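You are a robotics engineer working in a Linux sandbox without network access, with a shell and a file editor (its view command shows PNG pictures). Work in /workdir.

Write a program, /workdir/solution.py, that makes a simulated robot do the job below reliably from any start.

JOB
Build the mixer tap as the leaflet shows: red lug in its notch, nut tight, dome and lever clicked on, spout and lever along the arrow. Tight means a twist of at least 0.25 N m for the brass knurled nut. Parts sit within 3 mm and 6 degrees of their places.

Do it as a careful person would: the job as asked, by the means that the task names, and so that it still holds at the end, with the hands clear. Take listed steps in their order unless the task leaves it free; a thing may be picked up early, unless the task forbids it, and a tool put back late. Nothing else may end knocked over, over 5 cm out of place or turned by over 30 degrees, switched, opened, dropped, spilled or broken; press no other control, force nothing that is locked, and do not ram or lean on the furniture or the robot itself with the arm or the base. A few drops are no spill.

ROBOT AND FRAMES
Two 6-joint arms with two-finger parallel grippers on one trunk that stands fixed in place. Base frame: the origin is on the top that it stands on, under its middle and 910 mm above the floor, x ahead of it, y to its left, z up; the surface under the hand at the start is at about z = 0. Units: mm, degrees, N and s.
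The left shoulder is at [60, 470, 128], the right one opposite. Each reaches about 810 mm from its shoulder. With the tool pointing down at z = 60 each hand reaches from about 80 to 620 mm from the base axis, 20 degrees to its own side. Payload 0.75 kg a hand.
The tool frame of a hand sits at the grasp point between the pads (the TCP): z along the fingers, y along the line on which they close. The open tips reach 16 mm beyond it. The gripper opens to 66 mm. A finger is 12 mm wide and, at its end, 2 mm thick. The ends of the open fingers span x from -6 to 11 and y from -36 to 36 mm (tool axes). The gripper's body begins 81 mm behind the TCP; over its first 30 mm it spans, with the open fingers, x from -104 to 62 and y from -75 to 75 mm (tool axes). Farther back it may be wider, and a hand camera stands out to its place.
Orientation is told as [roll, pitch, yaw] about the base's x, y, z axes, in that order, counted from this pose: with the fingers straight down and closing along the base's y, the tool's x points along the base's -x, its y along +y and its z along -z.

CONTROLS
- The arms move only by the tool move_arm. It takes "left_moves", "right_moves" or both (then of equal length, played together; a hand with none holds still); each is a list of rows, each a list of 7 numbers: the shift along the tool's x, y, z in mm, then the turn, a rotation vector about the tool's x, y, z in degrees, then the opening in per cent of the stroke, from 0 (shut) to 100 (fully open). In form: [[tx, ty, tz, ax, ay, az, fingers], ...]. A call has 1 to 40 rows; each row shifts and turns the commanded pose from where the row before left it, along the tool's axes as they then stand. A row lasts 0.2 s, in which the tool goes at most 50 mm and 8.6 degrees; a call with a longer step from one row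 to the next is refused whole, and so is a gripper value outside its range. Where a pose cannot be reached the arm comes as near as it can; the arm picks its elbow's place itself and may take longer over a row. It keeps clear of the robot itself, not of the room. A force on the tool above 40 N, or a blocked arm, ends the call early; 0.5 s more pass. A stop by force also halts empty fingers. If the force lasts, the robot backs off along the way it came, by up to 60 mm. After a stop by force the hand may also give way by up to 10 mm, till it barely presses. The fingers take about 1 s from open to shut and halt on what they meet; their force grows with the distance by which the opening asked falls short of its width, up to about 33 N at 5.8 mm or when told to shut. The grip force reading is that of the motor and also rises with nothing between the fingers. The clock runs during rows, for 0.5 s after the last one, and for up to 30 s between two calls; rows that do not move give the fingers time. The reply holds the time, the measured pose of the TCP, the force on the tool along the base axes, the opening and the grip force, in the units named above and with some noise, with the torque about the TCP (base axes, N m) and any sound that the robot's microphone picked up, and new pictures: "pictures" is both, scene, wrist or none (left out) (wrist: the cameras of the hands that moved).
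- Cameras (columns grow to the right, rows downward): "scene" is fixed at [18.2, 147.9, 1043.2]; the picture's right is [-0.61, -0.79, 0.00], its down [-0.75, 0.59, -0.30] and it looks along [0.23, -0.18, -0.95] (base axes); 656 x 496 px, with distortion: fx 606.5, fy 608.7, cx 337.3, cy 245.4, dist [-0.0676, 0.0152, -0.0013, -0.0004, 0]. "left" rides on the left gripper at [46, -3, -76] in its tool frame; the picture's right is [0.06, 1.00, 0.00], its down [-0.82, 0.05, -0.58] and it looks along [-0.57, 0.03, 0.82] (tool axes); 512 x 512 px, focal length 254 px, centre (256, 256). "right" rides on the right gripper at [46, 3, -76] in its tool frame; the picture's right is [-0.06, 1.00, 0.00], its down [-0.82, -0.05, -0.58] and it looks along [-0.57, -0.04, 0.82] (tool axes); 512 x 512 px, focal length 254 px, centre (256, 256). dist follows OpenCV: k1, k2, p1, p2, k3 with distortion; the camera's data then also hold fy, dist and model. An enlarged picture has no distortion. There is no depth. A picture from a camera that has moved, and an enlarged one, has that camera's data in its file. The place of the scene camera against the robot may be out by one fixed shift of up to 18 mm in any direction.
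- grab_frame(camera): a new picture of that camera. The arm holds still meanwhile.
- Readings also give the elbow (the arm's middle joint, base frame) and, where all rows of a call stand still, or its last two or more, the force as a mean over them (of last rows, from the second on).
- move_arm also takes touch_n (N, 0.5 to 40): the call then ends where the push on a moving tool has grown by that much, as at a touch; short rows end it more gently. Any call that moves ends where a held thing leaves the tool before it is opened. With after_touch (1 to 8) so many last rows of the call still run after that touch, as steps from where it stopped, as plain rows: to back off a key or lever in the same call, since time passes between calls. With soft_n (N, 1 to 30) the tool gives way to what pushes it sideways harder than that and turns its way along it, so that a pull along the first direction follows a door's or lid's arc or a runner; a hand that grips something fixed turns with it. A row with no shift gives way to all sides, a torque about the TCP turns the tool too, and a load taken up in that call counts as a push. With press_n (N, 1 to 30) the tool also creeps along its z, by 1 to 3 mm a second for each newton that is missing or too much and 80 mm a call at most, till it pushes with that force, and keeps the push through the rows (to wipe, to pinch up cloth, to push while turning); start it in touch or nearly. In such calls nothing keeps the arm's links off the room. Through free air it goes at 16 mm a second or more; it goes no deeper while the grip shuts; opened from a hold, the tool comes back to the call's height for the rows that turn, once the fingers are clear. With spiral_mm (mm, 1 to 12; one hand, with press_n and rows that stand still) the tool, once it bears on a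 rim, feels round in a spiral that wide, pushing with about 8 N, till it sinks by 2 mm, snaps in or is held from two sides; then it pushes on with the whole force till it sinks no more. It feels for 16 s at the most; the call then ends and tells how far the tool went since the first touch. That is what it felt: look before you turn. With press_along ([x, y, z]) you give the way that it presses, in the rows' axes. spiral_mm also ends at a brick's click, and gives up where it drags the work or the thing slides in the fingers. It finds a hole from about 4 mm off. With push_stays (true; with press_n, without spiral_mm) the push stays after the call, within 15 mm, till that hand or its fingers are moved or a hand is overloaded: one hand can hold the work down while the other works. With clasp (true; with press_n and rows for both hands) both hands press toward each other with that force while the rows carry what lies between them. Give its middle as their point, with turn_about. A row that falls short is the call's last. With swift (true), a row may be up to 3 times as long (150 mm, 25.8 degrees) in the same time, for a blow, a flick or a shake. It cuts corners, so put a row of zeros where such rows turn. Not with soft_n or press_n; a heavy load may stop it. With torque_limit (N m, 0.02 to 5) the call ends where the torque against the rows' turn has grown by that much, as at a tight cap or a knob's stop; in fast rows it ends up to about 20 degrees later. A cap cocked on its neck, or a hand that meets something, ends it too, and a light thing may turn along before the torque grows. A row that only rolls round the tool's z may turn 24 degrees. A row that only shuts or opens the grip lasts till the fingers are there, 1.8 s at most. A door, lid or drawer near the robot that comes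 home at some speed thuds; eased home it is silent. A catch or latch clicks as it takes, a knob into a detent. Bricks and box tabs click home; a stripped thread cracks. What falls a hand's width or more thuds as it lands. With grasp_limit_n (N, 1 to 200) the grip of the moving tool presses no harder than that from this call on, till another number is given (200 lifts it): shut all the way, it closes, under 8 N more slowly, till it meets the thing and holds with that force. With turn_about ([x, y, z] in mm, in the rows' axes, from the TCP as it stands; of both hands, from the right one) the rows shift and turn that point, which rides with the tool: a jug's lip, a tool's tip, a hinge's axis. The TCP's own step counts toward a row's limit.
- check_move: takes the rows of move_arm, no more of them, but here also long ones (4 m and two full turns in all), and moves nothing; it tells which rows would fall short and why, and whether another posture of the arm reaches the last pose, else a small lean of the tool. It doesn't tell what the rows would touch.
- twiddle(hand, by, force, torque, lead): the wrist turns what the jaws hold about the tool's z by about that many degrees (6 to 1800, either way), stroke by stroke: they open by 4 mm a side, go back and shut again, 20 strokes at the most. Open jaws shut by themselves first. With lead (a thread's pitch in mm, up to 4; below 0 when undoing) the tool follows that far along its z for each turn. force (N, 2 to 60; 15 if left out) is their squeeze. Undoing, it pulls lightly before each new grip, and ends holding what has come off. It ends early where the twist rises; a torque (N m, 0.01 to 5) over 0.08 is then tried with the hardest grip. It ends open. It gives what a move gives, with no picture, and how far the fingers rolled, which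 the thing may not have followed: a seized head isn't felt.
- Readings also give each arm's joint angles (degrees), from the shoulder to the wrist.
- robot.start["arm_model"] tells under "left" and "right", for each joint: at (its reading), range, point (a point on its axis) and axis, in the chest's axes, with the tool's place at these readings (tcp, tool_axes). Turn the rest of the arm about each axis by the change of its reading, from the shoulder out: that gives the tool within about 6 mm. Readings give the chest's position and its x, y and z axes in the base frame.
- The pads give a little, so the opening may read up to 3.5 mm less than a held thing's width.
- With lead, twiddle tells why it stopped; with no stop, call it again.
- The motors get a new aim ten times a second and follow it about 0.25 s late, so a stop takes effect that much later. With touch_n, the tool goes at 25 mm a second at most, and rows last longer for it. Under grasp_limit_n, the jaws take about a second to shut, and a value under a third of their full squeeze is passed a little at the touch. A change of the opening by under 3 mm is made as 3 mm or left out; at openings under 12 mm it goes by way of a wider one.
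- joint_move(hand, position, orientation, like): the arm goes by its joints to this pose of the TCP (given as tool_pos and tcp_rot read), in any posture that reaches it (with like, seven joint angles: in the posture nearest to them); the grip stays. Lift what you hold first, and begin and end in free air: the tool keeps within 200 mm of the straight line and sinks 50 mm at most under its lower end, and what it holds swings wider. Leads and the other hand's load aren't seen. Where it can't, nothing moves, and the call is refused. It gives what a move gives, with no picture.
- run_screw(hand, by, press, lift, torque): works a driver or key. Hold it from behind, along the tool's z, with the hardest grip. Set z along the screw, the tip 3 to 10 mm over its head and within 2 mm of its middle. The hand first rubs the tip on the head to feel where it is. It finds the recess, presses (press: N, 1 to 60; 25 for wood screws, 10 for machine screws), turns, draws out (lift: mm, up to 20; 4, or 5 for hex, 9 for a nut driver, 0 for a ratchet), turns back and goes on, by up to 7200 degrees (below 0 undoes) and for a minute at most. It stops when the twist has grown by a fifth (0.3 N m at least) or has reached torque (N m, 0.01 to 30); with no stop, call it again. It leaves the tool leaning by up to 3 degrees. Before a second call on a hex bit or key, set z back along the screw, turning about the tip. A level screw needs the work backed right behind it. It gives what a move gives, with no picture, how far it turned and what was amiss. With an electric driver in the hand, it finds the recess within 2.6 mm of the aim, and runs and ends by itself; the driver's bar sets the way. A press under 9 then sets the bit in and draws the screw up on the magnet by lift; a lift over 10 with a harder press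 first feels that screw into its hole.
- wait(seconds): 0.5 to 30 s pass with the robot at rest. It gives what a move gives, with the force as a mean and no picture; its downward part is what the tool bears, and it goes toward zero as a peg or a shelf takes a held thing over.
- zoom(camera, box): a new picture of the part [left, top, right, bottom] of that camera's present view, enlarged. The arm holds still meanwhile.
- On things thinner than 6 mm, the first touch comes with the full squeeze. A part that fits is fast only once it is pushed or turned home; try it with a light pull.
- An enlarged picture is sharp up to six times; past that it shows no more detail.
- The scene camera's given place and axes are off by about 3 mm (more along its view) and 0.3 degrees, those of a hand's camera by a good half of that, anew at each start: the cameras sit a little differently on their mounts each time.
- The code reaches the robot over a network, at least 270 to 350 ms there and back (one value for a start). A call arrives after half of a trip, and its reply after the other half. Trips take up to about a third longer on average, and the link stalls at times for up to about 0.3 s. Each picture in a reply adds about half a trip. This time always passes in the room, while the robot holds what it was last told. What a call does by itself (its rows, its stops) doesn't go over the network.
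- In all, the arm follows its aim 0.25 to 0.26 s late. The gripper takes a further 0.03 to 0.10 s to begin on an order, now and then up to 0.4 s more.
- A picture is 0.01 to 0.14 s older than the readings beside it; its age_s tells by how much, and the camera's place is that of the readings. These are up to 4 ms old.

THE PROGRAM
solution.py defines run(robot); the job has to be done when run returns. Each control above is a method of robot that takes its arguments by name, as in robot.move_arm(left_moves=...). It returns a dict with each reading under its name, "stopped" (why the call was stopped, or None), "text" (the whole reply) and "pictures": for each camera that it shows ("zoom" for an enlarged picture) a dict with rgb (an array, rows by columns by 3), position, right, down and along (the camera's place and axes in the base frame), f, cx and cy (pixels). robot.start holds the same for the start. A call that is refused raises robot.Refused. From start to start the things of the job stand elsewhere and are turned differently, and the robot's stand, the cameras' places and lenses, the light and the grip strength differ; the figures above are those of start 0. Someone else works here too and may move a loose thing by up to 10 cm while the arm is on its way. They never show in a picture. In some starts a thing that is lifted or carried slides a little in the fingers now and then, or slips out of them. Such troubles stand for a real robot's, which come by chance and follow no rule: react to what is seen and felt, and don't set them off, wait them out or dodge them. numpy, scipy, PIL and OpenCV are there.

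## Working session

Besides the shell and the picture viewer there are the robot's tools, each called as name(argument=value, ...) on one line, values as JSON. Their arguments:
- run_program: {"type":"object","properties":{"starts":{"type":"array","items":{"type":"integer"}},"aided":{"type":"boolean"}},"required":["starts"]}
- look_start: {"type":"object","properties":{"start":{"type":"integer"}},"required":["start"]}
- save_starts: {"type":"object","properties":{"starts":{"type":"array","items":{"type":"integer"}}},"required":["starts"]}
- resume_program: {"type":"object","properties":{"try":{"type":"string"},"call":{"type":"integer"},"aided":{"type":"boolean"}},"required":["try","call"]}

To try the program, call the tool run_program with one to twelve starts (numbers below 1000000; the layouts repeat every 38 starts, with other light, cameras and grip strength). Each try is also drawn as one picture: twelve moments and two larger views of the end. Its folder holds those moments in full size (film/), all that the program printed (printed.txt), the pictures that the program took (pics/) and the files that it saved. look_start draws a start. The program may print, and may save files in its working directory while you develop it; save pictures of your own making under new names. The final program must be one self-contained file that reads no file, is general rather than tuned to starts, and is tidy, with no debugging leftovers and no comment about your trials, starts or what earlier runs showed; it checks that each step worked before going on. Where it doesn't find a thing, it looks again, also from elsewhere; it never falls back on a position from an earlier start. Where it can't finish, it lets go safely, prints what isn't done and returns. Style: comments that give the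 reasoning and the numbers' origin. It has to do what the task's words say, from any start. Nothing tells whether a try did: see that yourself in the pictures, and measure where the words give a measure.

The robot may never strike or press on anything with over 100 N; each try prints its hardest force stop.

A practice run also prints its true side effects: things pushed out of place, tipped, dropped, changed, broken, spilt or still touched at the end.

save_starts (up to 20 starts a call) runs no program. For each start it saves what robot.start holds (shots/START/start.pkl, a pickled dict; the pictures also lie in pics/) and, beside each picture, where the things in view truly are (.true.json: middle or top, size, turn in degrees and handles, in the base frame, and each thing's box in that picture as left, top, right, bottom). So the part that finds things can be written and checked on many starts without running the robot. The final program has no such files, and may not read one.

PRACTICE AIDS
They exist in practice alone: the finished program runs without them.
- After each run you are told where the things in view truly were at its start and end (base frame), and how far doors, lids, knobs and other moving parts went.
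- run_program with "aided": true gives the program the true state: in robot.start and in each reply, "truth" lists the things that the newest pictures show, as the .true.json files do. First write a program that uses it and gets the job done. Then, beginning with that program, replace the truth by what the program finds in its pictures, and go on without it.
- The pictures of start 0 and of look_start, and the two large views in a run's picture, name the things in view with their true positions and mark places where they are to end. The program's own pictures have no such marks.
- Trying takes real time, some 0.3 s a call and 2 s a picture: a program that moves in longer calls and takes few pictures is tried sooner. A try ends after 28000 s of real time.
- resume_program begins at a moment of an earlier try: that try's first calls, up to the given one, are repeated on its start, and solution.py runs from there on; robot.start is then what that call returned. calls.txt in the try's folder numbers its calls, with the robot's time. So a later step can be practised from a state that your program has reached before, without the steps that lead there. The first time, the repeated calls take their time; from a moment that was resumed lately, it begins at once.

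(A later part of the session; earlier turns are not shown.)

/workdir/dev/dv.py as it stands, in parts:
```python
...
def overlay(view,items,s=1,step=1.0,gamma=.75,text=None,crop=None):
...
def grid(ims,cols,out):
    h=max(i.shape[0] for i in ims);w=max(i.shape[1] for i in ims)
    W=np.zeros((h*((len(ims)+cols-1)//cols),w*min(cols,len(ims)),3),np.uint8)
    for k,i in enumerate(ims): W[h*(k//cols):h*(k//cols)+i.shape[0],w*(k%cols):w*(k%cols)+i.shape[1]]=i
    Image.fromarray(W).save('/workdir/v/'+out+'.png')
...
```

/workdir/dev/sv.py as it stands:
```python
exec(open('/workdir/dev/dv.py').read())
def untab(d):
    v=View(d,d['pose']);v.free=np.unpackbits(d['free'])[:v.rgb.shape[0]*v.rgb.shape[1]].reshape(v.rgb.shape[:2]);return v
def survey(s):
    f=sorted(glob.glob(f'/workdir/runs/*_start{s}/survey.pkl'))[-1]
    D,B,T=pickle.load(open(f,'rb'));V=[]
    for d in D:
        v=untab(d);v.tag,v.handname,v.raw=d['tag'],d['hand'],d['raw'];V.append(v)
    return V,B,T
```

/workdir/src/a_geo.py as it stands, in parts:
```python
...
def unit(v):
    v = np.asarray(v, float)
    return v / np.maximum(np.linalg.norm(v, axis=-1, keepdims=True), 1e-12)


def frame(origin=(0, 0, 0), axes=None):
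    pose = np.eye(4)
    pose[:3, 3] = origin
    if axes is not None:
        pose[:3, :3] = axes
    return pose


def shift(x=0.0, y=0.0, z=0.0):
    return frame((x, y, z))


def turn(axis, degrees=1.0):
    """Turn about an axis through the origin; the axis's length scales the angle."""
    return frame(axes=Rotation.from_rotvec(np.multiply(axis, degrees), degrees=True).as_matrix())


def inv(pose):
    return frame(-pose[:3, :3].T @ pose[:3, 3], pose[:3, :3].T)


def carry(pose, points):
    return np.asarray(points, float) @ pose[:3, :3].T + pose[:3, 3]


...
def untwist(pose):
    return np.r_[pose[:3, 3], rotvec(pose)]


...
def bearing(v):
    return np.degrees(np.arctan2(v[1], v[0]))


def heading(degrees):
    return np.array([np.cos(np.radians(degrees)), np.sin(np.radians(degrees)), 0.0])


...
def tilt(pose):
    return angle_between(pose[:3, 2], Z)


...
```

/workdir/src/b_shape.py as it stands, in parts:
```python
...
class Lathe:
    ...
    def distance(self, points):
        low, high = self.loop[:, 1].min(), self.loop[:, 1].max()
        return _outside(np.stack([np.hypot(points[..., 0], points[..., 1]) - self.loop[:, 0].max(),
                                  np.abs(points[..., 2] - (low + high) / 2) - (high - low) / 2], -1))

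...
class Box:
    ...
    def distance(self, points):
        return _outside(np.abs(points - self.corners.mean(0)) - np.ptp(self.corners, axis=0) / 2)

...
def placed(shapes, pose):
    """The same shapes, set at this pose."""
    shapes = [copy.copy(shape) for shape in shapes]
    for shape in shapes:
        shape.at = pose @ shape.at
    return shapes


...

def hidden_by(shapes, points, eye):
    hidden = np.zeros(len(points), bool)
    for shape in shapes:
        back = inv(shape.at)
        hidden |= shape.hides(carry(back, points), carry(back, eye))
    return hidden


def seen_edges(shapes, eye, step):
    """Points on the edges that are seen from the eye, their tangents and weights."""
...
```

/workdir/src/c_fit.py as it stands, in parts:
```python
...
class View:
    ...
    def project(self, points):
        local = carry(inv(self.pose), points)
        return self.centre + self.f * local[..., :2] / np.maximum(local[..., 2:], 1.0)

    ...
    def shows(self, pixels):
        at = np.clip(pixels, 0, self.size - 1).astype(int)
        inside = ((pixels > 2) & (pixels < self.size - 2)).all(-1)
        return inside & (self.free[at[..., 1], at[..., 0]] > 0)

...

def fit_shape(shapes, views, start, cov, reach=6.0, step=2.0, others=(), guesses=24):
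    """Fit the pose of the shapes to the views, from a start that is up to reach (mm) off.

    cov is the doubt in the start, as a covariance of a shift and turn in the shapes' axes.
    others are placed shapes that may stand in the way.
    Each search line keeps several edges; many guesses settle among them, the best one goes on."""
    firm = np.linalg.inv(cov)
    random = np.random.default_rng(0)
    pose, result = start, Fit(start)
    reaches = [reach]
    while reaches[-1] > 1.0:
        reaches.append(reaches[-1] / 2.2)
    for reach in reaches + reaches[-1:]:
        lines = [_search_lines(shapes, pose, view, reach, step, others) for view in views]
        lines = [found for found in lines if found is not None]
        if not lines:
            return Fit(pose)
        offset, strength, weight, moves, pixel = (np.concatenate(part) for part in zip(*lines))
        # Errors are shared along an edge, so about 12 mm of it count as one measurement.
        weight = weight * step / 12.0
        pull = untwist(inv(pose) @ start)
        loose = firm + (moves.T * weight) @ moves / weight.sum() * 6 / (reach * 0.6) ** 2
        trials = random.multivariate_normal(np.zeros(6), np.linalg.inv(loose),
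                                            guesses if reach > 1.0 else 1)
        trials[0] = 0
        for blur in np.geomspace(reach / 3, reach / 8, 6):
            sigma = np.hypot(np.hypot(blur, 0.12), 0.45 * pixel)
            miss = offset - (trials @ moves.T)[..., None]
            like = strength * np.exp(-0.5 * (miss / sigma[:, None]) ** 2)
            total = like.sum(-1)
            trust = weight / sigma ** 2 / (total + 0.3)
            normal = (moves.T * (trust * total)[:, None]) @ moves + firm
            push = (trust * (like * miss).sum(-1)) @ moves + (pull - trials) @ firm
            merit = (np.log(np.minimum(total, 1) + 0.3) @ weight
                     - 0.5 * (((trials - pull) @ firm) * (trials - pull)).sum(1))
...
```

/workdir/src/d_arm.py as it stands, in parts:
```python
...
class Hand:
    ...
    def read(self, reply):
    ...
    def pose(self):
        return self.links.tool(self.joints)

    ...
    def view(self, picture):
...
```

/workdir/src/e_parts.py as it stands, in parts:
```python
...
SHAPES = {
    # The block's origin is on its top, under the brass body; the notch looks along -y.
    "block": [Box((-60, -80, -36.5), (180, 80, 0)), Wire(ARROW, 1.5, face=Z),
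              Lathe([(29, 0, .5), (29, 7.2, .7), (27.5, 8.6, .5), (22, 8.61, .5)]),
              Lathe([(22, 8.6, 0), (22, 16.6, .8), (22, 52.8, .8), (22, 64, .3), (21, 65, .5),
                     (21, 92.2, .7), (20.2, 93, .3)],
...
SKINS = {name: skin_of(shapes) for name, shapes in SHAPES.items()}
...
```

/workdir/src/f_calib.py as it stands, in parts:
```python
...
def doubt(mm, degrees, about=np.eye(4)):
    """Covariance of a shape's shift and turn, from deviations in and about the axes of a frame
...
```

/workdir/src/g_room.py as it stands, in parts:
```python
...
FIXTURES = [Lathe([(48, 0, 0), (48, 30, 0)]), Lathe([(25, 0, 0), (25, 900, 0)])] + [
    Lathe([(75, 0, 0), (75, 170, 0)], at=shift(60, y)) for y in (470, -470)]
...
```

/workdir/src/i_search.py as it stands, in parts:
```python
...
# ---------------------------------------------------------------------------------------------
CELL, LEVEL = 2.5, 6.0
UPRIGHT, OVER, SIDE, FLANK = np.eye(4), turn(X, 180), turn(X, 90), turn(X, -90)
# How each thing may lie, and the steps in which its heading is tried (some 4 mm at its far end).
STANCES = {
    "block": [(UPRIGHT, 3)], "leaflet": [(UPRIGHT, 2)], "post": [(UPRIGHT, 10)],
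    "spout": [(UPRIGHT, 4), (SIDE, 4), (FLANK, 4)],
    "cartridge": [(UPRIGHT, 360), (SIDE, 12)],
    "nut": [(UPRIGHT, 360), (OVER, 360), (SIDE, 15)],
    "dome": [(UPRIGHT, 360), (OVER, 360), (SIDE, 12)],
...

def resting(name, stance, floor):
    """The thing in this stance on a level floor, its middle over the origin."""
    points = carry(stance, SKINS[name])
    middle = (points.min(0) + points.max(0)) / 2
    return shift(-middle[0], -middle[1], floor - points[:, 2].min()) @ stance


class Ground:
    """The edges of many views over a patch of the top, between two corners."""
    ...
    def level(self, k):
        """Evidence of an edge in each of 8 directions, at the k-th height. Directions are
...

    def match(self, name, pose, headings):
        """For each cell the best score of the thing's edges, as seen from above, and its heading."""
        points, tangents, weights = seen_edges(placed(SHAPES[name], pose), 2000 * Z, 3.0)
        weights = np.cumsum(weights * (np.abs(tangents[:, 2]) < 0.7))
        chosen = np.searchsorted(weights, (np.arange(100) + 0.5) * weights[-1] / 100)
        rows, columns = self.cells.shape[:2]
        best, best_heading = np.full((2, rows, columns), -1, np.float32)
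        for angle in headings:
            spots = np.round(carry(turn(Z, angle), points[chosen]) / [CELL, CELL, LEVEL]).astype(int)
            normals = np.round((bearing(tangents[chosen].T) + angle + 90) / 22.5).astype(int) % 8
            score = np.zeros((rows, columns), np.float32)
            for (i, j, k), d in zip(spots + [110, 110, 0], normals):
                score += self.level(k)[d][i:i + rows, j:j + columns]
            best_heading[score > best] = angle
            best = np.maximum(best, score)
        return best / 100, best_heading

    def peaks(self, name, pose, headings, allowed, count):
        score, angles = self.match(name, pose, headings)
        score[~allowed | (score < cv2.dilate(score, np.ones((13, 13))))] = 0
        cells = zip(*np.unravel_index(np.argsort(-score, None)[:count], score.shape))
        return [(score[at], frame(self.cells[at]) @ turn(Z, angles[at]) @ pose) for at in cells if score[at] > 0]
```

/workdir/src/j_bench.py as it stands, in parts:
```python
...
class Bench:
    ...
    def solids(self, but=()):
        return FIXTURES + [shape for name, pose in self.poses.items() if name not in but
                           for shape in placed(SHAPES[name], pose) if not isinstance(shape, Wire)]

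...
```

```bash
cd /workdir && python3 - <<'E'
p='src/i_search.py';s=open(p).read()
a=s.index('    def match(');b=s.index('    def peaks(')
s=s[:a]+'''    def match(self, name, pose, headings):
        """For each cell the best score of the thing's edges, as seen from above, and its heading.
        The edges are grouped by direction and by end, and the groups' roots are averaged: one
        strong line is then worth little unless the rest shows as well."""
        points, tangents, weights = seen_edges(placed(SHAPES[name], pose), 2000 * Z, 3.0)
        normals = bearing(tangents.T) + 90
        kinds = np.round(normals / 45) % 4 + 4 * (points[:, np.ptp(points[:, :2], axis=0).argmax()] > 0)
        groups = [np.cumsum(weights * (kinds == kind) * (np.abs(tangents[:, 2]) < 0.7)) for kind in range(8)]
        groups = [np.searchsorted(sums, (np.arange(12) + 0.5) * sums[-1] / 12) for sums in groups if sums[-1] > 3]
        rows, columns = self.cells.shape[:2]
        best, best_heading = np.full((2, rows, columns), -1, np.float32)
        for angle in headings:
            spots = np.round(carry(turn(Z, angle), points) / [CELL, CELL, LEVEL]).astype(int) + [110, 110, 0]
            directions = np.round((normals + angle) / 22.5).astype(int) % 8
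            score = 0
            for group in groups:
                part = sum(self.level(k)[d][i:i + rows, j:j + columns]
                           for (i, j, k), d in zip(spots[group], directions[group]))
                score = score + np.sqrt(np.clip(part / 12, 0, CAP))
            best_heading[score > best] = angle
            best = np.maximum(best, score)
        return (best / len(groups)) ** 2, best_heading

'''+s[b:]
s=s.replace("CELL, LEVEL = 2.5, 6.0\n","CELL, LEVEL = 2.5, 6.0\nCAP=.5\n")
open(p,'w').write(s)
E
cat > dev/par.sh <<'E'
#!/bin/bash
# par.sh script args : run over the survey starts on two cores
f=$1; shift
export OMP_NUM_THREADS=1 OPENBLAS_NUM_THREADS=1
(python3 $f ${A:-0 1 5 7 8 11 12} > /tmp/a.txt 2>&1 & python3 $f ${B:-14 18 25 29 32 33 37} > /tmp/b.txt 2>&1; wait; cat /tmp/a.txt /tmp/b.txt)
E
chmod +x dev/par.sh; dev/par.sh dev/det1.py | sed 's/, /,/g'
```

```text
0 5 spo t90 [(2,1,0.24)] w(0,0.28) | car t0 [(0,0,0.27)] w(0,0.2) | nut t0 [(0,0,0.5),(1,0,0.5)] w(2,0.31) | dom t0 [(0,0,0.42),(1,1,0.37)] w(2,0.32) | lev t0 [(0,0,0.3),(1,2,0.29)] w(1,0.28)
1 5 spo t90 [(0,1,0.27),(2,2,0.16)] w(0,0.16) | car t0 [(2,0,0.2)] w(0,0.22) | nut t12 [(0,0,0.36),(8,1,0.26)] w(2,0.28) | dom t13 [(2,0,0.35),(5,2,0.25)] w(2,0.4) | lev t0 [(0,0,0.3),(3,3,0.24)] w(3,0.28)
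5 5 spo t90 [(1,1,0.24)] w(0,0.28) | car t90 [(7,1,0.17),(13,0,0.12)] w(1,0.22) | nut t21 [(0,1,0.44),(1,0,0.39)] w(2,0.29) | dom t0 [(0,0,0.4),(1,1,0.36)] w(1,0.33) | lev t0 [(0,3,0.28),(17,0,0.23)] w(1,0.27)
7 5 spo t90 [(0,1,0.22),(3,2,0.16)] w(0,0.2) | car t90 [(3,1,0.19)] w(0,0.22) | nut t0 [(0,0,0.45),(1,1,0.36)] w(2,0.28) | dom t0 [(0,0,0.32),(1,2,0.31)] w(0,0.3) | lev t0 [(0,0,0.3),(1,1,0.3)] w(1,0.28)
8 5 spo t86 [(0,1,0.27)] w(1,0.25) | car t0 [(1,0,0.24)] w(0,0.27) | nut t0 [(0,0,0.49),(1,1,0.44)] w(2,0.33) | dom t0 [(0,0,0.47),(2,1,0.37)] w(2,0.44) | lev t30 [(4,3,0.28),(8,1,0.26)] w(3,0.3)
11 5 spo t90 [(9,1,0.2),(10,2,0.16)] w(0,0.26) | car t90 [(0,1,0.25)] w(0,0.23) | nut t0 [(0,0,0.5),(1,1,0.47)] w(2,0.3) | dom t0 [(0,1,0.44),(1,0,0.44)] w(2,0.31) | lev t0 [(0,0,0.37),(5,1,0.26)] w(3,0.3)
12 5 spo t90 [(0,1,0.25),(9,0,0.19)] w(0,0.25) | car t90 [(4,1,0.2)] w(0,0.23) | nut t0 [(0,0,0.5),(1,1,0.46)] w(2,0.33) | dom t0 [(0,0,0.44),(1,1,0.43)] w(2,0.33) | lev t0 [(0,0,0.36),(1,2,0.3)] w(3,0.26)
14 5 spo t90 [(0,1,0.32),(1,2,0.21)] w(0,0.17) | car t0 [(8,0,0.18)] w(0,0.22) | nut t0 [(0,0,0.48),(1,1,0.44)] w(2,0.34) | dom t11 [(0,0,0.37),(2,2,0.34)] w(2,0.34) | lev t0 [(0,0,0.32),(2,2,0.27)] w(2,0.29)
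18 5 spo t90 [(0,1,0.32)] w(0,0.29) | car t0 [(1,0,0.22),(7,1,0.19)] w(0,0.22) | nut t15 [(0,0,0.44),(1,1,0.37)] w(2,0.33) | dom t0 [(0,0,0.45),(1,1,0.43)] w(1,0.35) | lev t34 [(18,1,0.24),(27,0,0.21)] w(1,0.32)
25 5 spo t0 [(0,0,0.37),(3,1,0.2)] w(0,0.23) | car t0 [(2,0,0.18)] w(1,0.19) | nut t13 [(0,0,0.35),(1,1,0.34)] w(2,0.3) | dom t0 [(0,0,0.39),(4,1,0.29)] w(1,0.36) | lev t33 [(29,0,0.18)] w(3,0.34)
29 5 spo t90 [(0,1,0.27),(5,2,0.17)] w(0,0.2) | car t90 [(0,1,0.24)] w(0,0.2) | nut t0 [(0,0,0.48),(1,1,0.39)] w(2,0.28) | dom t0 [(0,0,0.43),(1,1,0.34)] w(2,0.31) | lev t0 [(1,3,0.27),(18,0,0.21)] w(3,0.27)
32 5 spo t90 [(2,2,0.17),(6,0,0.13)] w(1,0.19) | car t90 [(1,1,0.18),(11,0,0.12)] w(0,0.22) | nut t0 [(0,0,0.41),(1,1,0.36)] w(2,0.25) | dom t0 [(0,0,0.33),(4,1,0.27)] w(0,0.31) | lev t0 [(28,0,0.15)] w(3,0.25)
33 5 spo t90 [(0,1,0.24)] w(0,0.23) | car t0 [(1,0,0.22),(5,1,0.2)] w(0,0.23) | nut t0 [(0,0,0.47),(1,1,0.42)] w(2,0.31) | dom t0 [(0,0,0.4),(1,1,0.4)] w(2,0.33) | lev t20 [(0,1,0.26),(2,0,0.25)] w(1,0.26)
37 5 spo t90 [(2,1,0.23),(13,2,0.13)] w(0,0.26) | car t0 [(11,0,0.15)] w(1,0.21) | nut t0 [(0,0,0.47),(1,1,0.42)] w(2,0.34) | dom t0 [(0,1,0.42),(1,0,0.42)] w(2,0.34) | lev t0 [(0,0,0.3),(2,3,0.28)] w(3,0.28)
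```

```bash
cd /workdir && cat > dev/det2.py <<'E'
exec(open('/workdir/dev/sv.py').read())
ims=[]
for a in sys.argv[1:]:
    s,name=a.split(':');V,B,T=survey(int(s));off=B[:2,3]+60*B[:2,0]-np.array(T['block']['centre'][:2])
    c=np.array(T[name]['centre'])+np.r_[off,0];row=[]
    for v in sorted(V,key=lambda v:-unit(v.pose[:3,3]-c)[2]):
        u=v.project(c)
        if v.shows(u) and len(row)<8:
            h=int((130 if name=='spout' else 75)*v.f/np.linalg.norm(v.pose[:3,3]-c))
            row.append(cv2.resize(cv2.getRectSubPix(v.rgb,(2*h,2*h),tuple(map(float,u))),(190,190),interpolation=cv2.INTER_CUBIC))
    ims+=row+[np.zeros((190,190,3),np.uint8)]*(8-len(row))
grid(ims,8,'a')
E
python3 dev/det2.py 32:lever 25:lever 37:cartridge 14:cartridge 5:cartridge 11:spout
```

```text
(no output)
```

View /workdir/v/a.png

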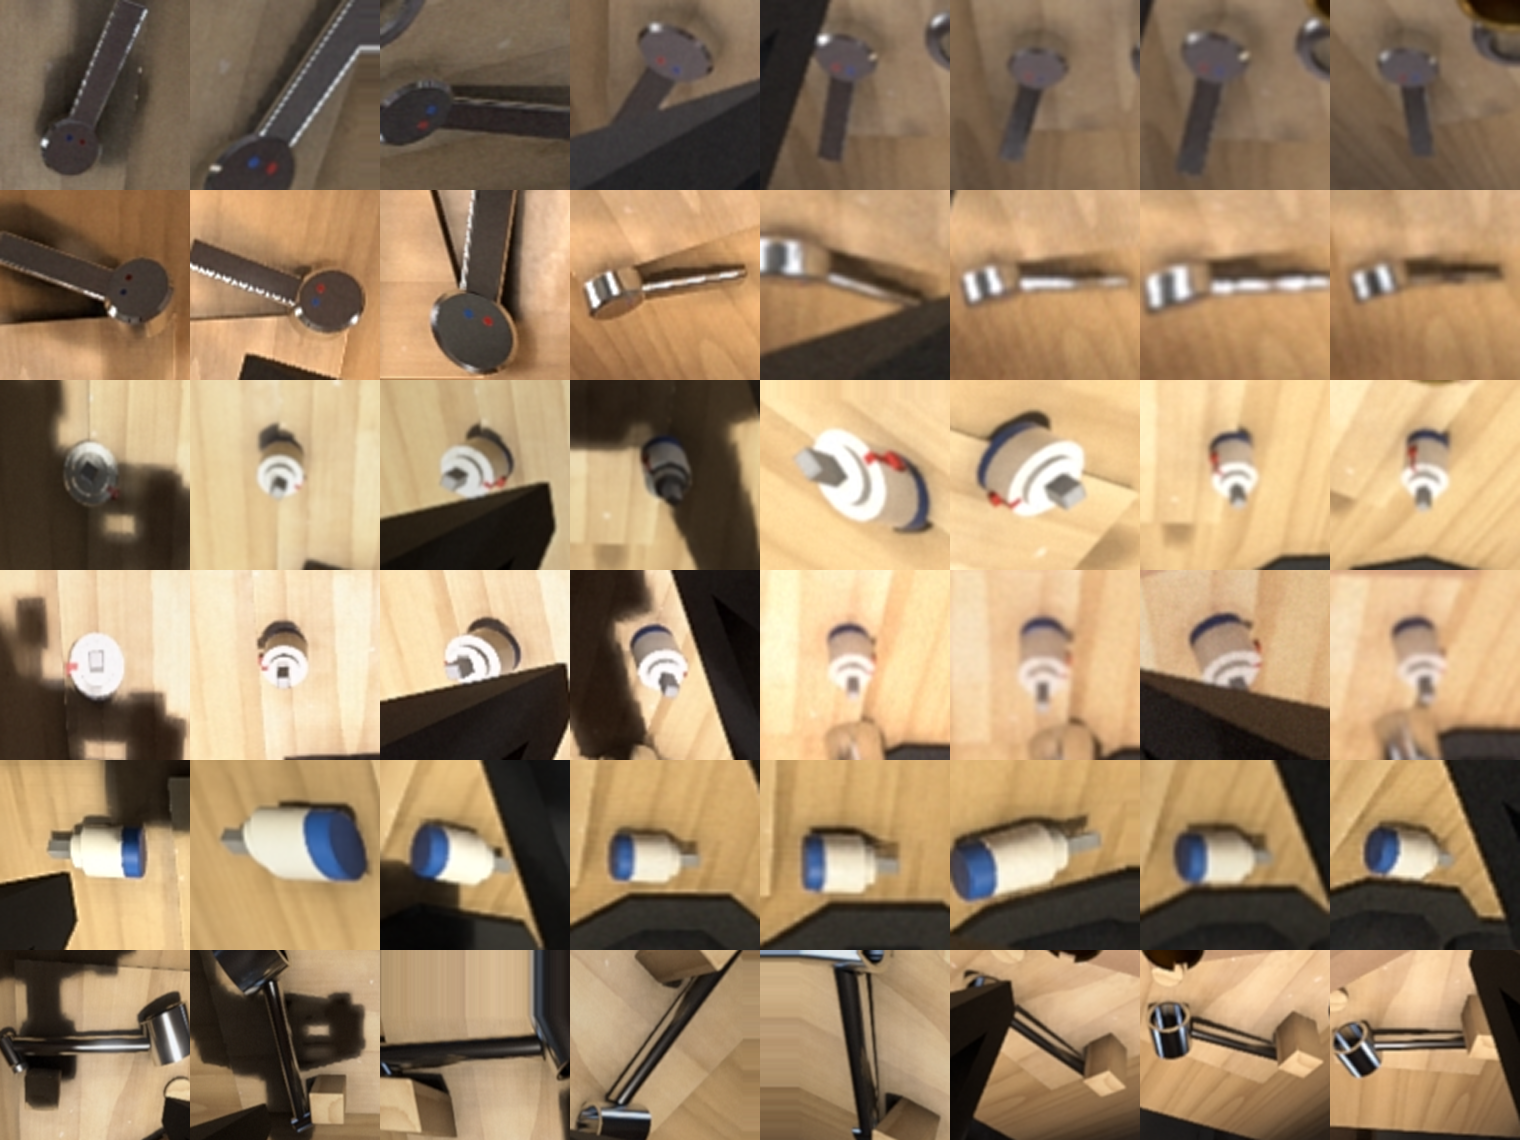

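```bash
cd /workdir && python3 - <<'E'
p='src/c_fit.py';s=open(p).read()
s=s.replace("def fit_shape(shapes, views, start, cov, reach=6.0, step=2.0, others=(), guesses=24):","def fit_shape(shapes, views, start, cov, reach=6.0, step=2.0, others=(), guesses=24, slack=0.12):")
s=s.replace("    others are placed shapes that may stand in the way.\n","    others are placed shapes that may stand in the way; slack (mm) is how far views may disagree.\n")
s=s.replace("while reaches[-1] > 1.0:","while reaches[-1] > max(1.0, 4 * slack):")
s=s.replace("np.hypot(blur, 0.12)","np.hypot(blur, slack)")
open(p,'w').write(s)
E
cat > dev/det3.py <<'E'
exec(open('/workdir/dev/sv.py').read())
def mid(name,P): p=carry(P,SKINS[name]);return (p.min(0)+p.max(0))/2
for s in map(int,sys.argv[1:]):
    V,B,T=survey(s);t0=time.time();G=Ground(V,(0,-520),(560,520))
    off=B[:2,3]+60*B[:2,0]-np.array(T['block']['centre'][:2])
    ok=np.ones(G.cells.shape[:2],bool)
    for sh in FIXTURES+placed(SHAPES['block'][:1],B): ok&=sh.distance(carry(inv(sh.at),G.cells+40*Z*(sh not in FIXTURES)))>10
    out=[];others=FIXTURES+placed(SHAPES['block'][:1],B)
    for name in ('spout','nut','dome','cartridge','lever'):
        C=[]
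        for k,(st,step) in enumerate(STANCES[name]):
            for sc,P in G.peaks(name,resting(name,st,6),range(0,360,step),ok,6):
                c=mid(name,P);W=sorted([v for v in V if v.shows(v.project(c))],key=lambda v:np.linalg.norm(v.pose[:3,3]-c)/max(unit(v.pose[:3,3]-c)[2],.01))[:7]
                f=fit_shape(SHAPES[name],W,P,doubt(5,(12,12,8),inv(P)@frame(c)),reach=9,step=3,others=others,slack=1.1)
                C.append((f.score*f.seen/(f.seen+60),k,f.pose))
        C.sort(key=lambda c:-c[0]);c=np.array(T[name]['centre'][:2])+off
        hit=[(i,k,round(float(sc),2)) for i,(sc,k,P) in enumerate(C) if np.linalg.norm(mid(name,P)[:2]-c)<16]
        wrong=[(k,round(float(sc),2),min(T,key=lambda n:np.linalg.norm(mid(name,P)[:2]-T[n]['centre'][:2]))[:3]) for sc,k,P in C if np.linalg.norm(mid(name,P)[:2]-c)>=16]
        out.append(f"{name[:3]} t{T[name]['tilt']} {hit[:2]} w{wrong[0]}")
    print(s,round(time.time()-t0),' | '.join(out),flush=True)
E
dev/par.sh dev/det3.py | sed "s/, /,/g;s/'//g"
```

```text
0 16 spo t90 [(0,1,0.45),(8,2,0.22)] w(0,0.28,nut) | nut t0 [(0,0,0.54),(1,0,0.54)] w(1,0.35,dom) | dom t0 [(0,1,0.43),(1,0,0.43)] w(1,0.28,spo) | car t0 [(0,0,0.38)] w(1,0.27,spo) | lev t0 [(6,0,0.37),(8,2,0.3)] w(2,0.41,spo)
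1 16 spo t90 [(0,1,0.47)] w(0,0.19,spo) | nut t12 [(0,0,0.37),(2,1,0.34)] w(2,0.36,spo) | dom t13 [(1,1,0.4),(2,0,0.36)] w(2,0.44,spo) | car t0 [(0,0,0.32)] w(1,0.26,spo) | lev t0 [(3,1,0.36),(5,0,0.33)] w(3,0.39,spo)
5 16 spo t90 [(0,1,0.36)] w(0,0.32,lev) | nut t21 [(0,0,0.43),(1,1,0.4)] w(1,0.29,lev) | dom t0 [(0,0,0.44),(1,1,0.43)] w(2,0.25,nut) | car t90 [(9,0,0.19),(11,1,0.16)] w(1,0.31,spo) | lev t0 [(0,0,0.4),(3,3,0.3)] w(3,0.38,spo)
7 15 spo t90 [(0,1,0.42),(3,2,0.22)] w(0,0.23,dom) | nut t0 [(0,1,0.4),(1,0,0.36)] w(1,0.28,lev) | dom t0 [(0,1,0.38),(1,0,0.36)] w(2,0.25,spo) | car t90 [(0,1,0.37)] w(1,0.23,spo) | lev t0 [(0,0,0.37),(2,1,0.37)] w(3,0.37,spo)
8 15 spo t86 [(0,1,0.49),(7,2,0.21)] w(1,0.32,spo) | nut t0 [(0,0,0.56),(1,1,0.44)] w(1,0.39,dom) | dom t0 [(0,0,0.54),(2,1,0.46)] w(2,0.47,spo) | car t0 [(0,0,0.35)] w(1,0.31,lev) | lev t30 [(2,1,0.35),(3,0,0.34)] w(2,0.42,spo)
11 15 spo t90 [(0,1,0.41),(5,1,0.3)] w(0,0.32,dom) | nut t0 [(0,1,0.53),(1,0,0.47)] w(1,0.32,dom) | dom t0 [(0,0,0.52),(1,1,0.48)] w(0,0.28,spo) | car t90 [(0,1,0.38)] w(1,0.28,spo) | lev t0 [(0,0,0.38),(2,1,0.35)] w(3,0.37,spo)
12 15 spo t90 [(0,1,0.51),(7,2,0.22)] w(0,0.31,nut) | nut t0 [(0,0,0.48),(1,1,0.4)] w(0,0.32,dom) | dom t0 [(0,1,0.45),(1,0,0.45)] w(0,0.28,spo) | car t90 [(0,1,0.47)] w(1,0.31,spo) | lev t0 [(0,0,0.42),(2,1,0.35)] w(2,0.4,spo)
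14 15 spo t90 [(0,1,0.45),(4,2,0.21)] w(0,0.25,car) | nut t0 [(0,0,0.49),(1,1,0.45)] w(1,0.32,lev) | dom t11 [(0,0,0.38),(2,1,0.34)] w(2,0.36,spo) | car t0 [(0,0,0.33)] w(1,0.29,spo) | lev t0 [(0,0,0.43),(6,3,0.34)] w(3,0.41,spo)
18 16 spo t90 [(0,1,0.5),(8,2,0.23)] w(0,0.3,dom) | nut t15 [(0,0,0.5),(1,1,0.48)] w(0,0.35,dom) | dom t0 [(0,0,0.46),(1,1,0.44)] w(2,0.3,spo) | car t0 [(1,0,0.35),(7,1,0.2)] w(1,0.35,car) | lev t34 [(1,1,0.36),(8,0,0.24)] w(3,0.45,spo)
25 15 spo t0 [(0,0,0.41),(6,2,0.23)] w(0,0.27,spo) | nut t13 [(0,1,0.42),(1,0,0.39)] w(0,0.33,dom) | dom t0 [(1,0,0.37),(2,1,0.34)] w(1,0.4,spo) | car t0 [(1,0,0.23)] w(0,0.25,dom) | lev t33 [(8,3,0.27)] w(3,0.37,spo)
29 16 spo t90 [(0,1,0.49),(4,2,0.22)] w(0,0.25,lev) | nut t0 [(0,1,0.38),(2,0,0.31)] w(2,0.36,spo) | dom t0 [(0,0,0.4),(1,1,0.39)] w(2,0.22,spo) | car t90 [(1,1,0.29)] w(1,0.29,spo) | lev t0 [(7,1,0.28),(8,0,0.28)] w(2,0.42,spo)
32 16 spo t90 [(0,1,0.31),(3,2,0.21)] w(2,0.24,spo) | nut t0 [(0,0,0.32),(2,1,0.28)] w(0,0.3,dom) | dom t0 [(0,0,0.37),(1,1,0.35)] w(2,0.31,spo) | car t90 [(0,1,0.48),(7,0,0.21)] w(1,0.25,spo) | lev t0 [(13,0,0.21)] w(3,0.42,spo)
33 15 spo t90 [(0,1,0.55)] w(1,0.34,spo) | nut t0 [(0,1,0.5),(1,0,0.41)] w(0,0.32,dom) | dom t0 [(0,0,0.48),(1,1,0.43)] w(0,0.29,car) | car t0 [(0,0,0.39),(5,1,0.22)] w(1,0.3,spo) | lev t20 [(6,0,0.34),(7,1,0.31)] w(2,0.44,spo)
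37 15 spo t90 [(0,1,0.36),(10,2,0.16)] w(0,0.3,nut) | nut t0 [(0,0,0.48),(1,1,0.45)] w(1,0.37,dom) | dom t0 [(0,0,0.5),(1,1,0.42)] w(2,0.36,spo) | car t0 [(0,0,0.3)] w(1,0.23,spo) | lev t0 [(0,0,0.42),(5,3,0.26)] w(3,0.39,spo)
```

```bash
cd /workdir && python3 - <<'E'
p='src/i_search.py';s=open(p).read()
a=s.index('    def peaks(')
s=s[:a]+'''    def peaks(self, name, floors, solids, count):
        """Likely poses: the best few of each stance, floor and half turn that are clear of the
        solids. The half turns are kept apart because a long thing looks much alike either way."""
        for (stance, step), floor in itertools.product(STANCES[name], floors):
            pose = resting(name, stance, floor)
            clear = clear_of(solids, self.cells + middle_of(name, pose)) > 8
            for first in range(0, 360, max(step, 180)):
                score, angles = self.match(name, pose, range(first, first + 180, step))
                score *= clear & (score >= cv2.dilate(score, np.ones((13, 13))))
                for at in zip(*np.unravel_index(np.argsort(-score, None)[:count], score.shape)):
                    if score[at] > 0.05:
                        yield frame(self.cells[at]) @ turn(Z, angles[at]) @ pose

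    def candidates(self, name, floors, solids, count=3):
        """The likely poses, each fitted to the seven pictures that show it best; best fit first."""
        fits = []
        for pose in self.peaks(name, floors, solids, count):
            middle = middle_of(name, pose)
            views = best_views(self.views, middle, 7)
            fit = fit_shape(SHAPES[name], views, pose, doubt(5, (12, 12, 8), inv(pose) @ frame(middle)),
                            reach=9, step=3, others=solids, slack=1.1)
            if clear_of(solids, carry(fit.pose, SKINS[name])).min() > -9:
                fits.append(fit)
        return sorted(fits, key=lambda fit: -fit.score * fit.seen / (fit.seen + 60))


def best_views(views, point, count):
    """Those that show the point from nearest and steepest."""
    views = [view for view in views if view.shows(view.project(point))]
    return sorted(views, key=lambda view: ((view.pose[:3, 3] - point) ** 2).sum()
                  / max(view.pose[2, 3] - point[2], 1))[:count]
'''
s=s.replace('''def resting(name, stance, floor):
    """The thing in this stance on a level floor, its middle over the origin."""
    points = carry(stance, SKINS[name])
    middle = (points.min(0) + points.max(0)) / 2
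    return shift(-middle[0], -middle[1], floor - points[:, 2].min()) @ stance
''','''def middle_of(name, pose):
    return carry(pose, (SKINS[name].min(0) + SKINS[name].max(0)) / 2)


def resting(name, stance, floor):
    """The thing in this stance on a level floor, its middle over the origin."""
    x, y, _ = middle_of(name, stance)
    return shift(-x, -y, floor - carry(stance, SKINS[name])[:, 2].min()) @ stance
''').replace("CAP=.5\n","").replace("0, CAP)","0, 0.5)").replace('(SIDE, 4), (FLANK, 4)]','(SIDE @ turn(Z, -4), 4), (FLANK @ turn(Z, 4), 4)]')
open(p,'w').write(s)
p='src/b_shape.py';s=open(p).read()
s=s.replace('''def hidden_by(''','''def clear_of(shapes, points):
    """Each point's distance from the nearest of the shapes; below 0 inside."""
    return np.min([shape.distance(carry(inv(shape.at), points)) for shape in shapes], 0)


def hidden_by(''')
open(p,'w').write(s)
E
cat > dev/det4.py <<'E'
exec(open('/workdir/dev/sv.py').read())
def sol(n,P): return [x for x in placed(SHAPES[n],P) if not isinstance(x,Wire)]
for s in map(int,sys.argv[1:]):
    V,B,T=survey(s);t0=time.time();G=Ground(V,(0,-520),(560,520))
    off=B[:2,3]+60*B[:2,0]-np.array(T['block']['centre'][:2])
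    out=[];others=FIXTURES+sol('block',B);items=[(SHAPES['block'],B)]
    for name in ('spout','nut','dome','cartridge','lever','post'):
        C=G.candidates(name,(0,9) if name!='post' else (9,),others)
        if name=='post':
            out.append('post '+str([(round(float(f.score),2),*f.pose[:3,3].round().astype(int).tolist()) for f in C[:3]]));break
        c=np.array(T[name]['centre'][:2])+off
        d=[np.linalg.norm(middle_of(name,f.pose)[:2]-c) for f in C]
        hit=[(i,int(tilt(f.pose)),round(float(f.score),2)) for i,f in enumerate(C) if d[i]<16]
        wrong=[round(float(f.score),2) for i,f in enumerate(C) if d[i]>=16]
        out.append(f"{name[:3]} t{T[name]['tilt']} {hit[:1]} w{wrong[:1]}")
        if hit: others=others+sol(name,C[hit[0][0]].pose)
    print(s,round(time.time()-t0),' | '.join(out),flush=True)
E
dev/par.sh dev/det4.py | sed "s/, /,/g;s/'//g"
```

```text
0 33 spo t90 [(0,93,0.39)] w[0.28] | nut t0 [(0,0,0.55)] w[0.4] | dom t0 [(0,176,0.45)] w[0.27] | car t0 [(0,0,0.39)] w[0.23] | lev t0 [(3,0,0.38)] w[0.4] | post [(0.29,392,-211,10),(0.29,392,-211,10),(0.22,543,-193,13)]
1 33 spo t90 [(0,93,0.47)] w[0.24] | nut t12 [(0,15,0.38)] w[0.31] | dom t13 [(0,13,0.42)] w[0.26] | car t0 [(0,1,0.33)] w[0.22] | lev t0 [(0,156,0.37)] w[0.3] | post [(0.23,408,-197,13),(0.23,408,-197,13),(0.12,151,-416,9)]
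5 32 spo t90 [(0,91,0.41)] w[0.31] | nut t21 [(0,20,0.44)] w[0.4] | dom t0 [(0,1,0.46)] w[0.28] | car t90 [(0,88,0.34)] w[0.24] | lev t0 [(0,2,0.42)] w[0.31] | post [(0.19,511,-317,15),(0.19,511,-317,15),(0.15,542,-196,15)]
7 32 spo t90 [(0,89,0.43)] w[0.25] | nut t0 [(0,177,0.42)] w[0.27] | dom t0 [(0,178,0.39)] w[0.26] | car t90 [(0,87,0.38)] w[0.22] | lev t0 [(0,7,0.39)] w[0.31] | post [(0.23,407,-199,12),(0.23,407,-199,12),(0.17,198,409,11)]
8 31 spo t86 [(0,84,0.51)] w[0.31] | nut t0 [(0,2,0.57)] w[0.41] | dom t0 [(0,3,0.56)] w[0.27] | car t0 [(0,0,0.36)] w[0.33] | lev t30 [(0,32,0.54)] w[0.46] | post [(0.17,532,-270,10),(0.17,532,-269,11),(0.1,245,-475,12)]
11 30 spo t90 [(0,91,0.42)] w[0.32] | nut t0 [(0,175,0.54)] w[0.33] | dom t0 [(0,1,0.54)] w[0.22] | car t90 [(0,87,0.39)] w[0.23] | lev t0 [(0,147,0.4)] w[0.22] | post [(0.25,384,-221,12),(0.24,384,-221,12),(0.15,342,353,6)]
12 30 spo t90 [(0,89,0.51)] w[0.32] | nut t0 [(0,1,0.48)] w[0.33] | dom t0 [(0,2,0.46)] w[0.31] | car t90 [(0,88,0.48)] w[0.31] | lev t0 [(2,1,0.45)] w[0.49] | post [(0.31,327,-211,17),(0.31,327,-211,17),(0.25,520,-176,16)]
14 33 spo t90 [(0,90,0.45)] w[0.25] | nut t0 [(0,1,0.5)] w[0.34] | dom t11 [(0,10,0.39)] w[0.23] | car t0 [(0,0,0.34)] w[0.2] | lev t0 [(0,6,0.42)] w[0.41] | post [(0.22,394,-226,9),(0.22,394,-226,9),(0.17,143,-485,4)]
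18 32 spo t90 [(0,92,0.51)] w[0.3] | nut t15 [(0,17,0.51)] w[0.39] | dom t0 [(0,0,0.49)] w[0.25] | car t0 [(1,2,0.36)] w[0.37] | lev t34 [(0,174,0.38)] w[0.29] | post [(0.19,537,-229,18),(0.18,537,-229,18),(0.09,342,325,7)]
25 33 spo t0 [(0,1,0.42)] w[0.3] | nut t13 [(0,162,0.47)] w[0.29] | dom t0 [(0,2,0.38)] w[0.2] | car t0 [(0,4,0.26)] w[0.18] | lev t33 [(5,25,0.3)] w[0.38] | post [(0.2,499,150,12),(0.2,499,150,12),(0.16,157,-410,11)]
29 32 spo t90 [(0,89,0.5)] w[0.29] | nut t0 [(0,178,0.38)] w[0.33] | dom t0 [(0,0,0.42)] w[0.24] | car t90 [(0,88,0.3)] w[0.17] | lev t0 [(1,162,0.31)] w[0.34] | post [(0.29,408,-217,14),(0.29,408,-217,14),(0.14,132,-414,12)]
32 30 spo t90 [(0,93,0.35)] w[0.26] | nut t0 [(0,11,0.32)] w[0.3] | dom t0 [(0,3,0.39)] w[0.22] | car t90 [(0,87,0.5)] w[0.23] | lev t0 [(5,79,0.2)] w[0.22] | post [(0.22,388,-222,3),(0.22,388,-222,3),(0.16,534,-299,5)]
33 30 spo t90 [(0,91,0.55)] w[0.3] | nut t0 [(0,177,0.52)] w[0.32] | dom t0 [(0,0,0.5)] w[0.3] | car t0 [(0,1,0.39)] w[0.21] | lev t20 [(1,20,0.35)] w[0.44] | post [(0.3,390,-203,16),(0.3,391,-203,14),(0.23,515,-164,15)]
37 30 spo t90 [(0,92,0.37)] w[0.31] | nut t0 [(0,1,0.49)] w[0.39] | dom t0 [(0,0,0.52)] w[0.23] | car t0 [(0,0,0.31)] w[0.22] | lev t0 [(0,8,0.43)] w[0.3] | post [(0.27,530,-150,14),(0.27,530,-149,14),(0.26,389,-242,14)]
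```

```bash
cd /workdir && cat > dev/det5.py <<'E'
exec(open('/workdir/dev/sv.py').read())
for s in map(int,sys.argv[1:]):
    V,B,T=survey(s);t0=time.time();out=[]
    off=B[:2,3]+60*B[:2,0]-np.array(T['block']['centre'][:2])
    G=Ground(V,(380,-400),(760,400));C=G.candidates('leaflet',(0,),FIXTURES,2)
    t=T['leaflet'];L=frame((*(t['centre'][:2]+off),0))@turn(Z,t['yaw']+90)@shift(-96.5)
    out.append('leaf '+str([(round(float(f.score),2),*untwist(inv(L)@f.pose)[[0,1,5]].round().astype(int).tolist()) for f in C[:2]])+f' {time.time()-t0:.0f}s')
    for hand in ('left','right'):
        t0=time.time();W=[copy.copy(v) for v in V if v.handname==hand and v.tag=='survey']
        for v in W: v.pose=v.raw
        G=Ground(W,(0,-300),(560,300));R=[]
        for P in G.peaks('block',(29.5,),FIXTURES,3):
            fs=[fit_shape(SHAPES['block'],[v],P,doubt(8,4,inv(P)@v.pose),reach=16,step=4,guesses=60,slack=.6) for v in best_views(W,carry(P,[30,0,20]),3)]
            if fs: R.append((sum(f.score*f.seen for f in fs)/(sum(f.seen for f in fs)+300),P))
        R.sort(key=lambda r:-r[0])
        out.append(hand+' '+str([(round(float(sc),2),*untwist(inv(B)@P)[[0,1,5]].round().astype(int).tolist()) for sc,P in R[:2]])+f' {time.time()-t0:.0f}s')
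    print(s,' | '.join(out),flush=True)
E
dev/par.sh dev/det5.py | sed "s/, /,/g;s/'//g"
```

```text
0 leaf [(0.24,3,2,-180),(0.2,1,-17,180)] 2s | left [(0.42,-9,-12,1),(0.23,-4,-14,-170)] 2s | right [(0.39,14,-18,1),(0.18,131,-31,175)] 2s
1 leaf [(0.25,12,-6,179),(0.25,11,-29,179)] 1s | left [(0.51,-4,27,1),(0.22,-6,36,145)] 2s | right [(0.4,-5,-7,-2),(0.34,-8,-18,-8)] 2s
5 leaf [(0.2,-2,-26,178),(0.15,28,20,-170)] 2s | left [(0.52,-3,-23,2),(0.26,0,-23,-133)] 3s | right [(0.51,-6,-26,-1),(0.17,248,122,146)] 2s
7 leaf [(0.36,-9,-3,-1),(0.26,-10,41,176)] 1s | left [(0.46,-28,-13,1),(0.3,-13,-20,-179)] 2s | right [(0.41,7,-9,-2),(0.17,274,-67,94)] 2s
8 leaf [(0.47,4,-2,0),(0.29,-2,46,180)] 1s | left [(0.54,-19,-18,3),(0.23,-11,-13,126)] 2s | right [(0.54,14,0,-3),(0.45,15,-4,-12)] 2s
11 leaf [(0.35,-8,5,1),(0.34,-9,2,-1)] 2s | left [(0.45,6,-7,-5),(0.1,286,83,-107)] 3s | right [(0.45,-3,16,-2),(0.24,-7,13,-98)] 3s
12 leaf [(0.4,4,-4,0),(0.25,-7,-41,0)] 1s | left [(0.45,-5,-6,0),(0.31,1,-7,168)] 3s | right [(0.53,-10,5,3),(0.25,-16,3,-30)] 2s
Traceback (most recent call last):
  File "/workdir/dev/det5.py",line 6,in <module>
    t=T[leaflet];L=frame((*(t[centre][:2]+off),0))@turn(Z,t[yaw]+90)@shift(-96.5)
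      ~^^^^^^^^^^^
KeyError: leaflet
```

```bash
cd /workdir && sed -i 's/for first in range(0, 360, max(step, 180)):/for first in range(-90, 270, max(step, 180)):/' src/i_search.py && cat > dev/det5.py <<'E'
exec(open('/workdir/dev/sv.py').read())
ims=[]
for s in map(int,sys.argv[1:]):
    V,B,T=survey(s);t0=time.time();out=[]
    off=B[:2,3]+60*B[:2,0]-np.array(T['block']['centre'][:2])
    G=Ground(V,(380,-400),(760,400));C=[f for f in G.candidates('leaflet',(0,),FIXTURES,5) if f.pose[0,0]>0]
    t=T.get('leaflet') or {14:{'centre':[590,-26],'yaw':-94},25:{'centre':[577,-6],'yaw':-90}}[s];L=frame((*(t['centre'][:2]+off),0))@turn(Z,t['yaw']+90)@shift(-96.5)
    out.append('leaf '+str([(round(float(f.score),2),*untwist(inv(L)@f.pose).round().astype(int).tolist()) for f in C[:3]])+f' {time.time()-t0:.0f}s')
    print(s,' | '.join(out),flush=True)
    if s in(0,1,5):ims+=[overlay(v,[(SHAPES['leaflet'],L)]) for v in V[:2]]
if ims: grid(ims,3,'a')
E
dev/par.sh dev/det5.py | sed "s/, /,/g;s/'//g"
```

```text
0 leaf [(0.31,-9,0,8,0,3,0),(0.25,-11,105,8,1,2,2),(0.22,-10,-25,9,0,3,1)] 2s
1 leaf [(0.34,2,0,8,0,1,-1),(0.26,7,97,6,1,0,0),(0.2,0,106,8,0,1,1)] 2s
5 leaf [(0.37,-1,-3,7,0,-1,-1),(0.29,0,95,10,0,0,0),(0.22,-5,-43,7,0,-2,0)] 3s
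7 leaf [(0.36,-9,-3,8,0,2,-1),(0.29,-12,-104,8,1,1,0),(0.27,-2,100,12,1,3,0)] 2s
8 leaf [(0.47,4,-2,2,1,1,0),(0.3,-2,110,3,1,1,-2),(0.28,-1,61,5,1,3,1)] 3s
11 leaf [(0.35,-8,5,4,1,0,1),(0.34,-9,2,6,-1,2,-1),(0.28,-8,-36,4,0,0,0)] 3s
12 leaf [(0.4,4,-4,7,0,0,0),(0.27,2,58,9,0,1,0),(0.26,3,132,8,0,1,0)] 3s
14 leaf [(0.35,-1,-23,7,0,1,0),(0.33,-10,1,9,0,1,1),(0.34,-1,-41,7,0,1,0)] 2s
18 leaf [(0.44,-1,-8,11,0,2,0),(0.25,-13,-44,12,0,1,0),(0.24,-8,30,9,0,1,0)] 3s
25 leaf [(0.43,-12,3,10,0,1,0),(0.34,-12,-103,10,-1,1,-1),(0.29,-12,-28,10,0,1,0)] 2s
29 leaf [(0.33,1,-5,11,1,-1,1),(0.29,-5,98,13,0,2,-2),(0.21,5,-26,8,-1,-1,-1)] 2s
32 leaf [(0.39,2,-5,9,1,2,0),(0.28,1,-23,6,2,0,3),(0.18,-3,57,7,0,1,2)] 3s
33 leaf [(0.38,-11,1,9,0,1,1),(0.33,-8,-104,8,-1,1,-1),(0.29,2,-38,2,0,-2,0)] 3s
37 leaf [(0.31,-7,0,11,-1,1,-1),(0.24,-9,-23,13,-1,2,-1),(0.23,-9,-43,13,-1,1,-1)] 3s
```

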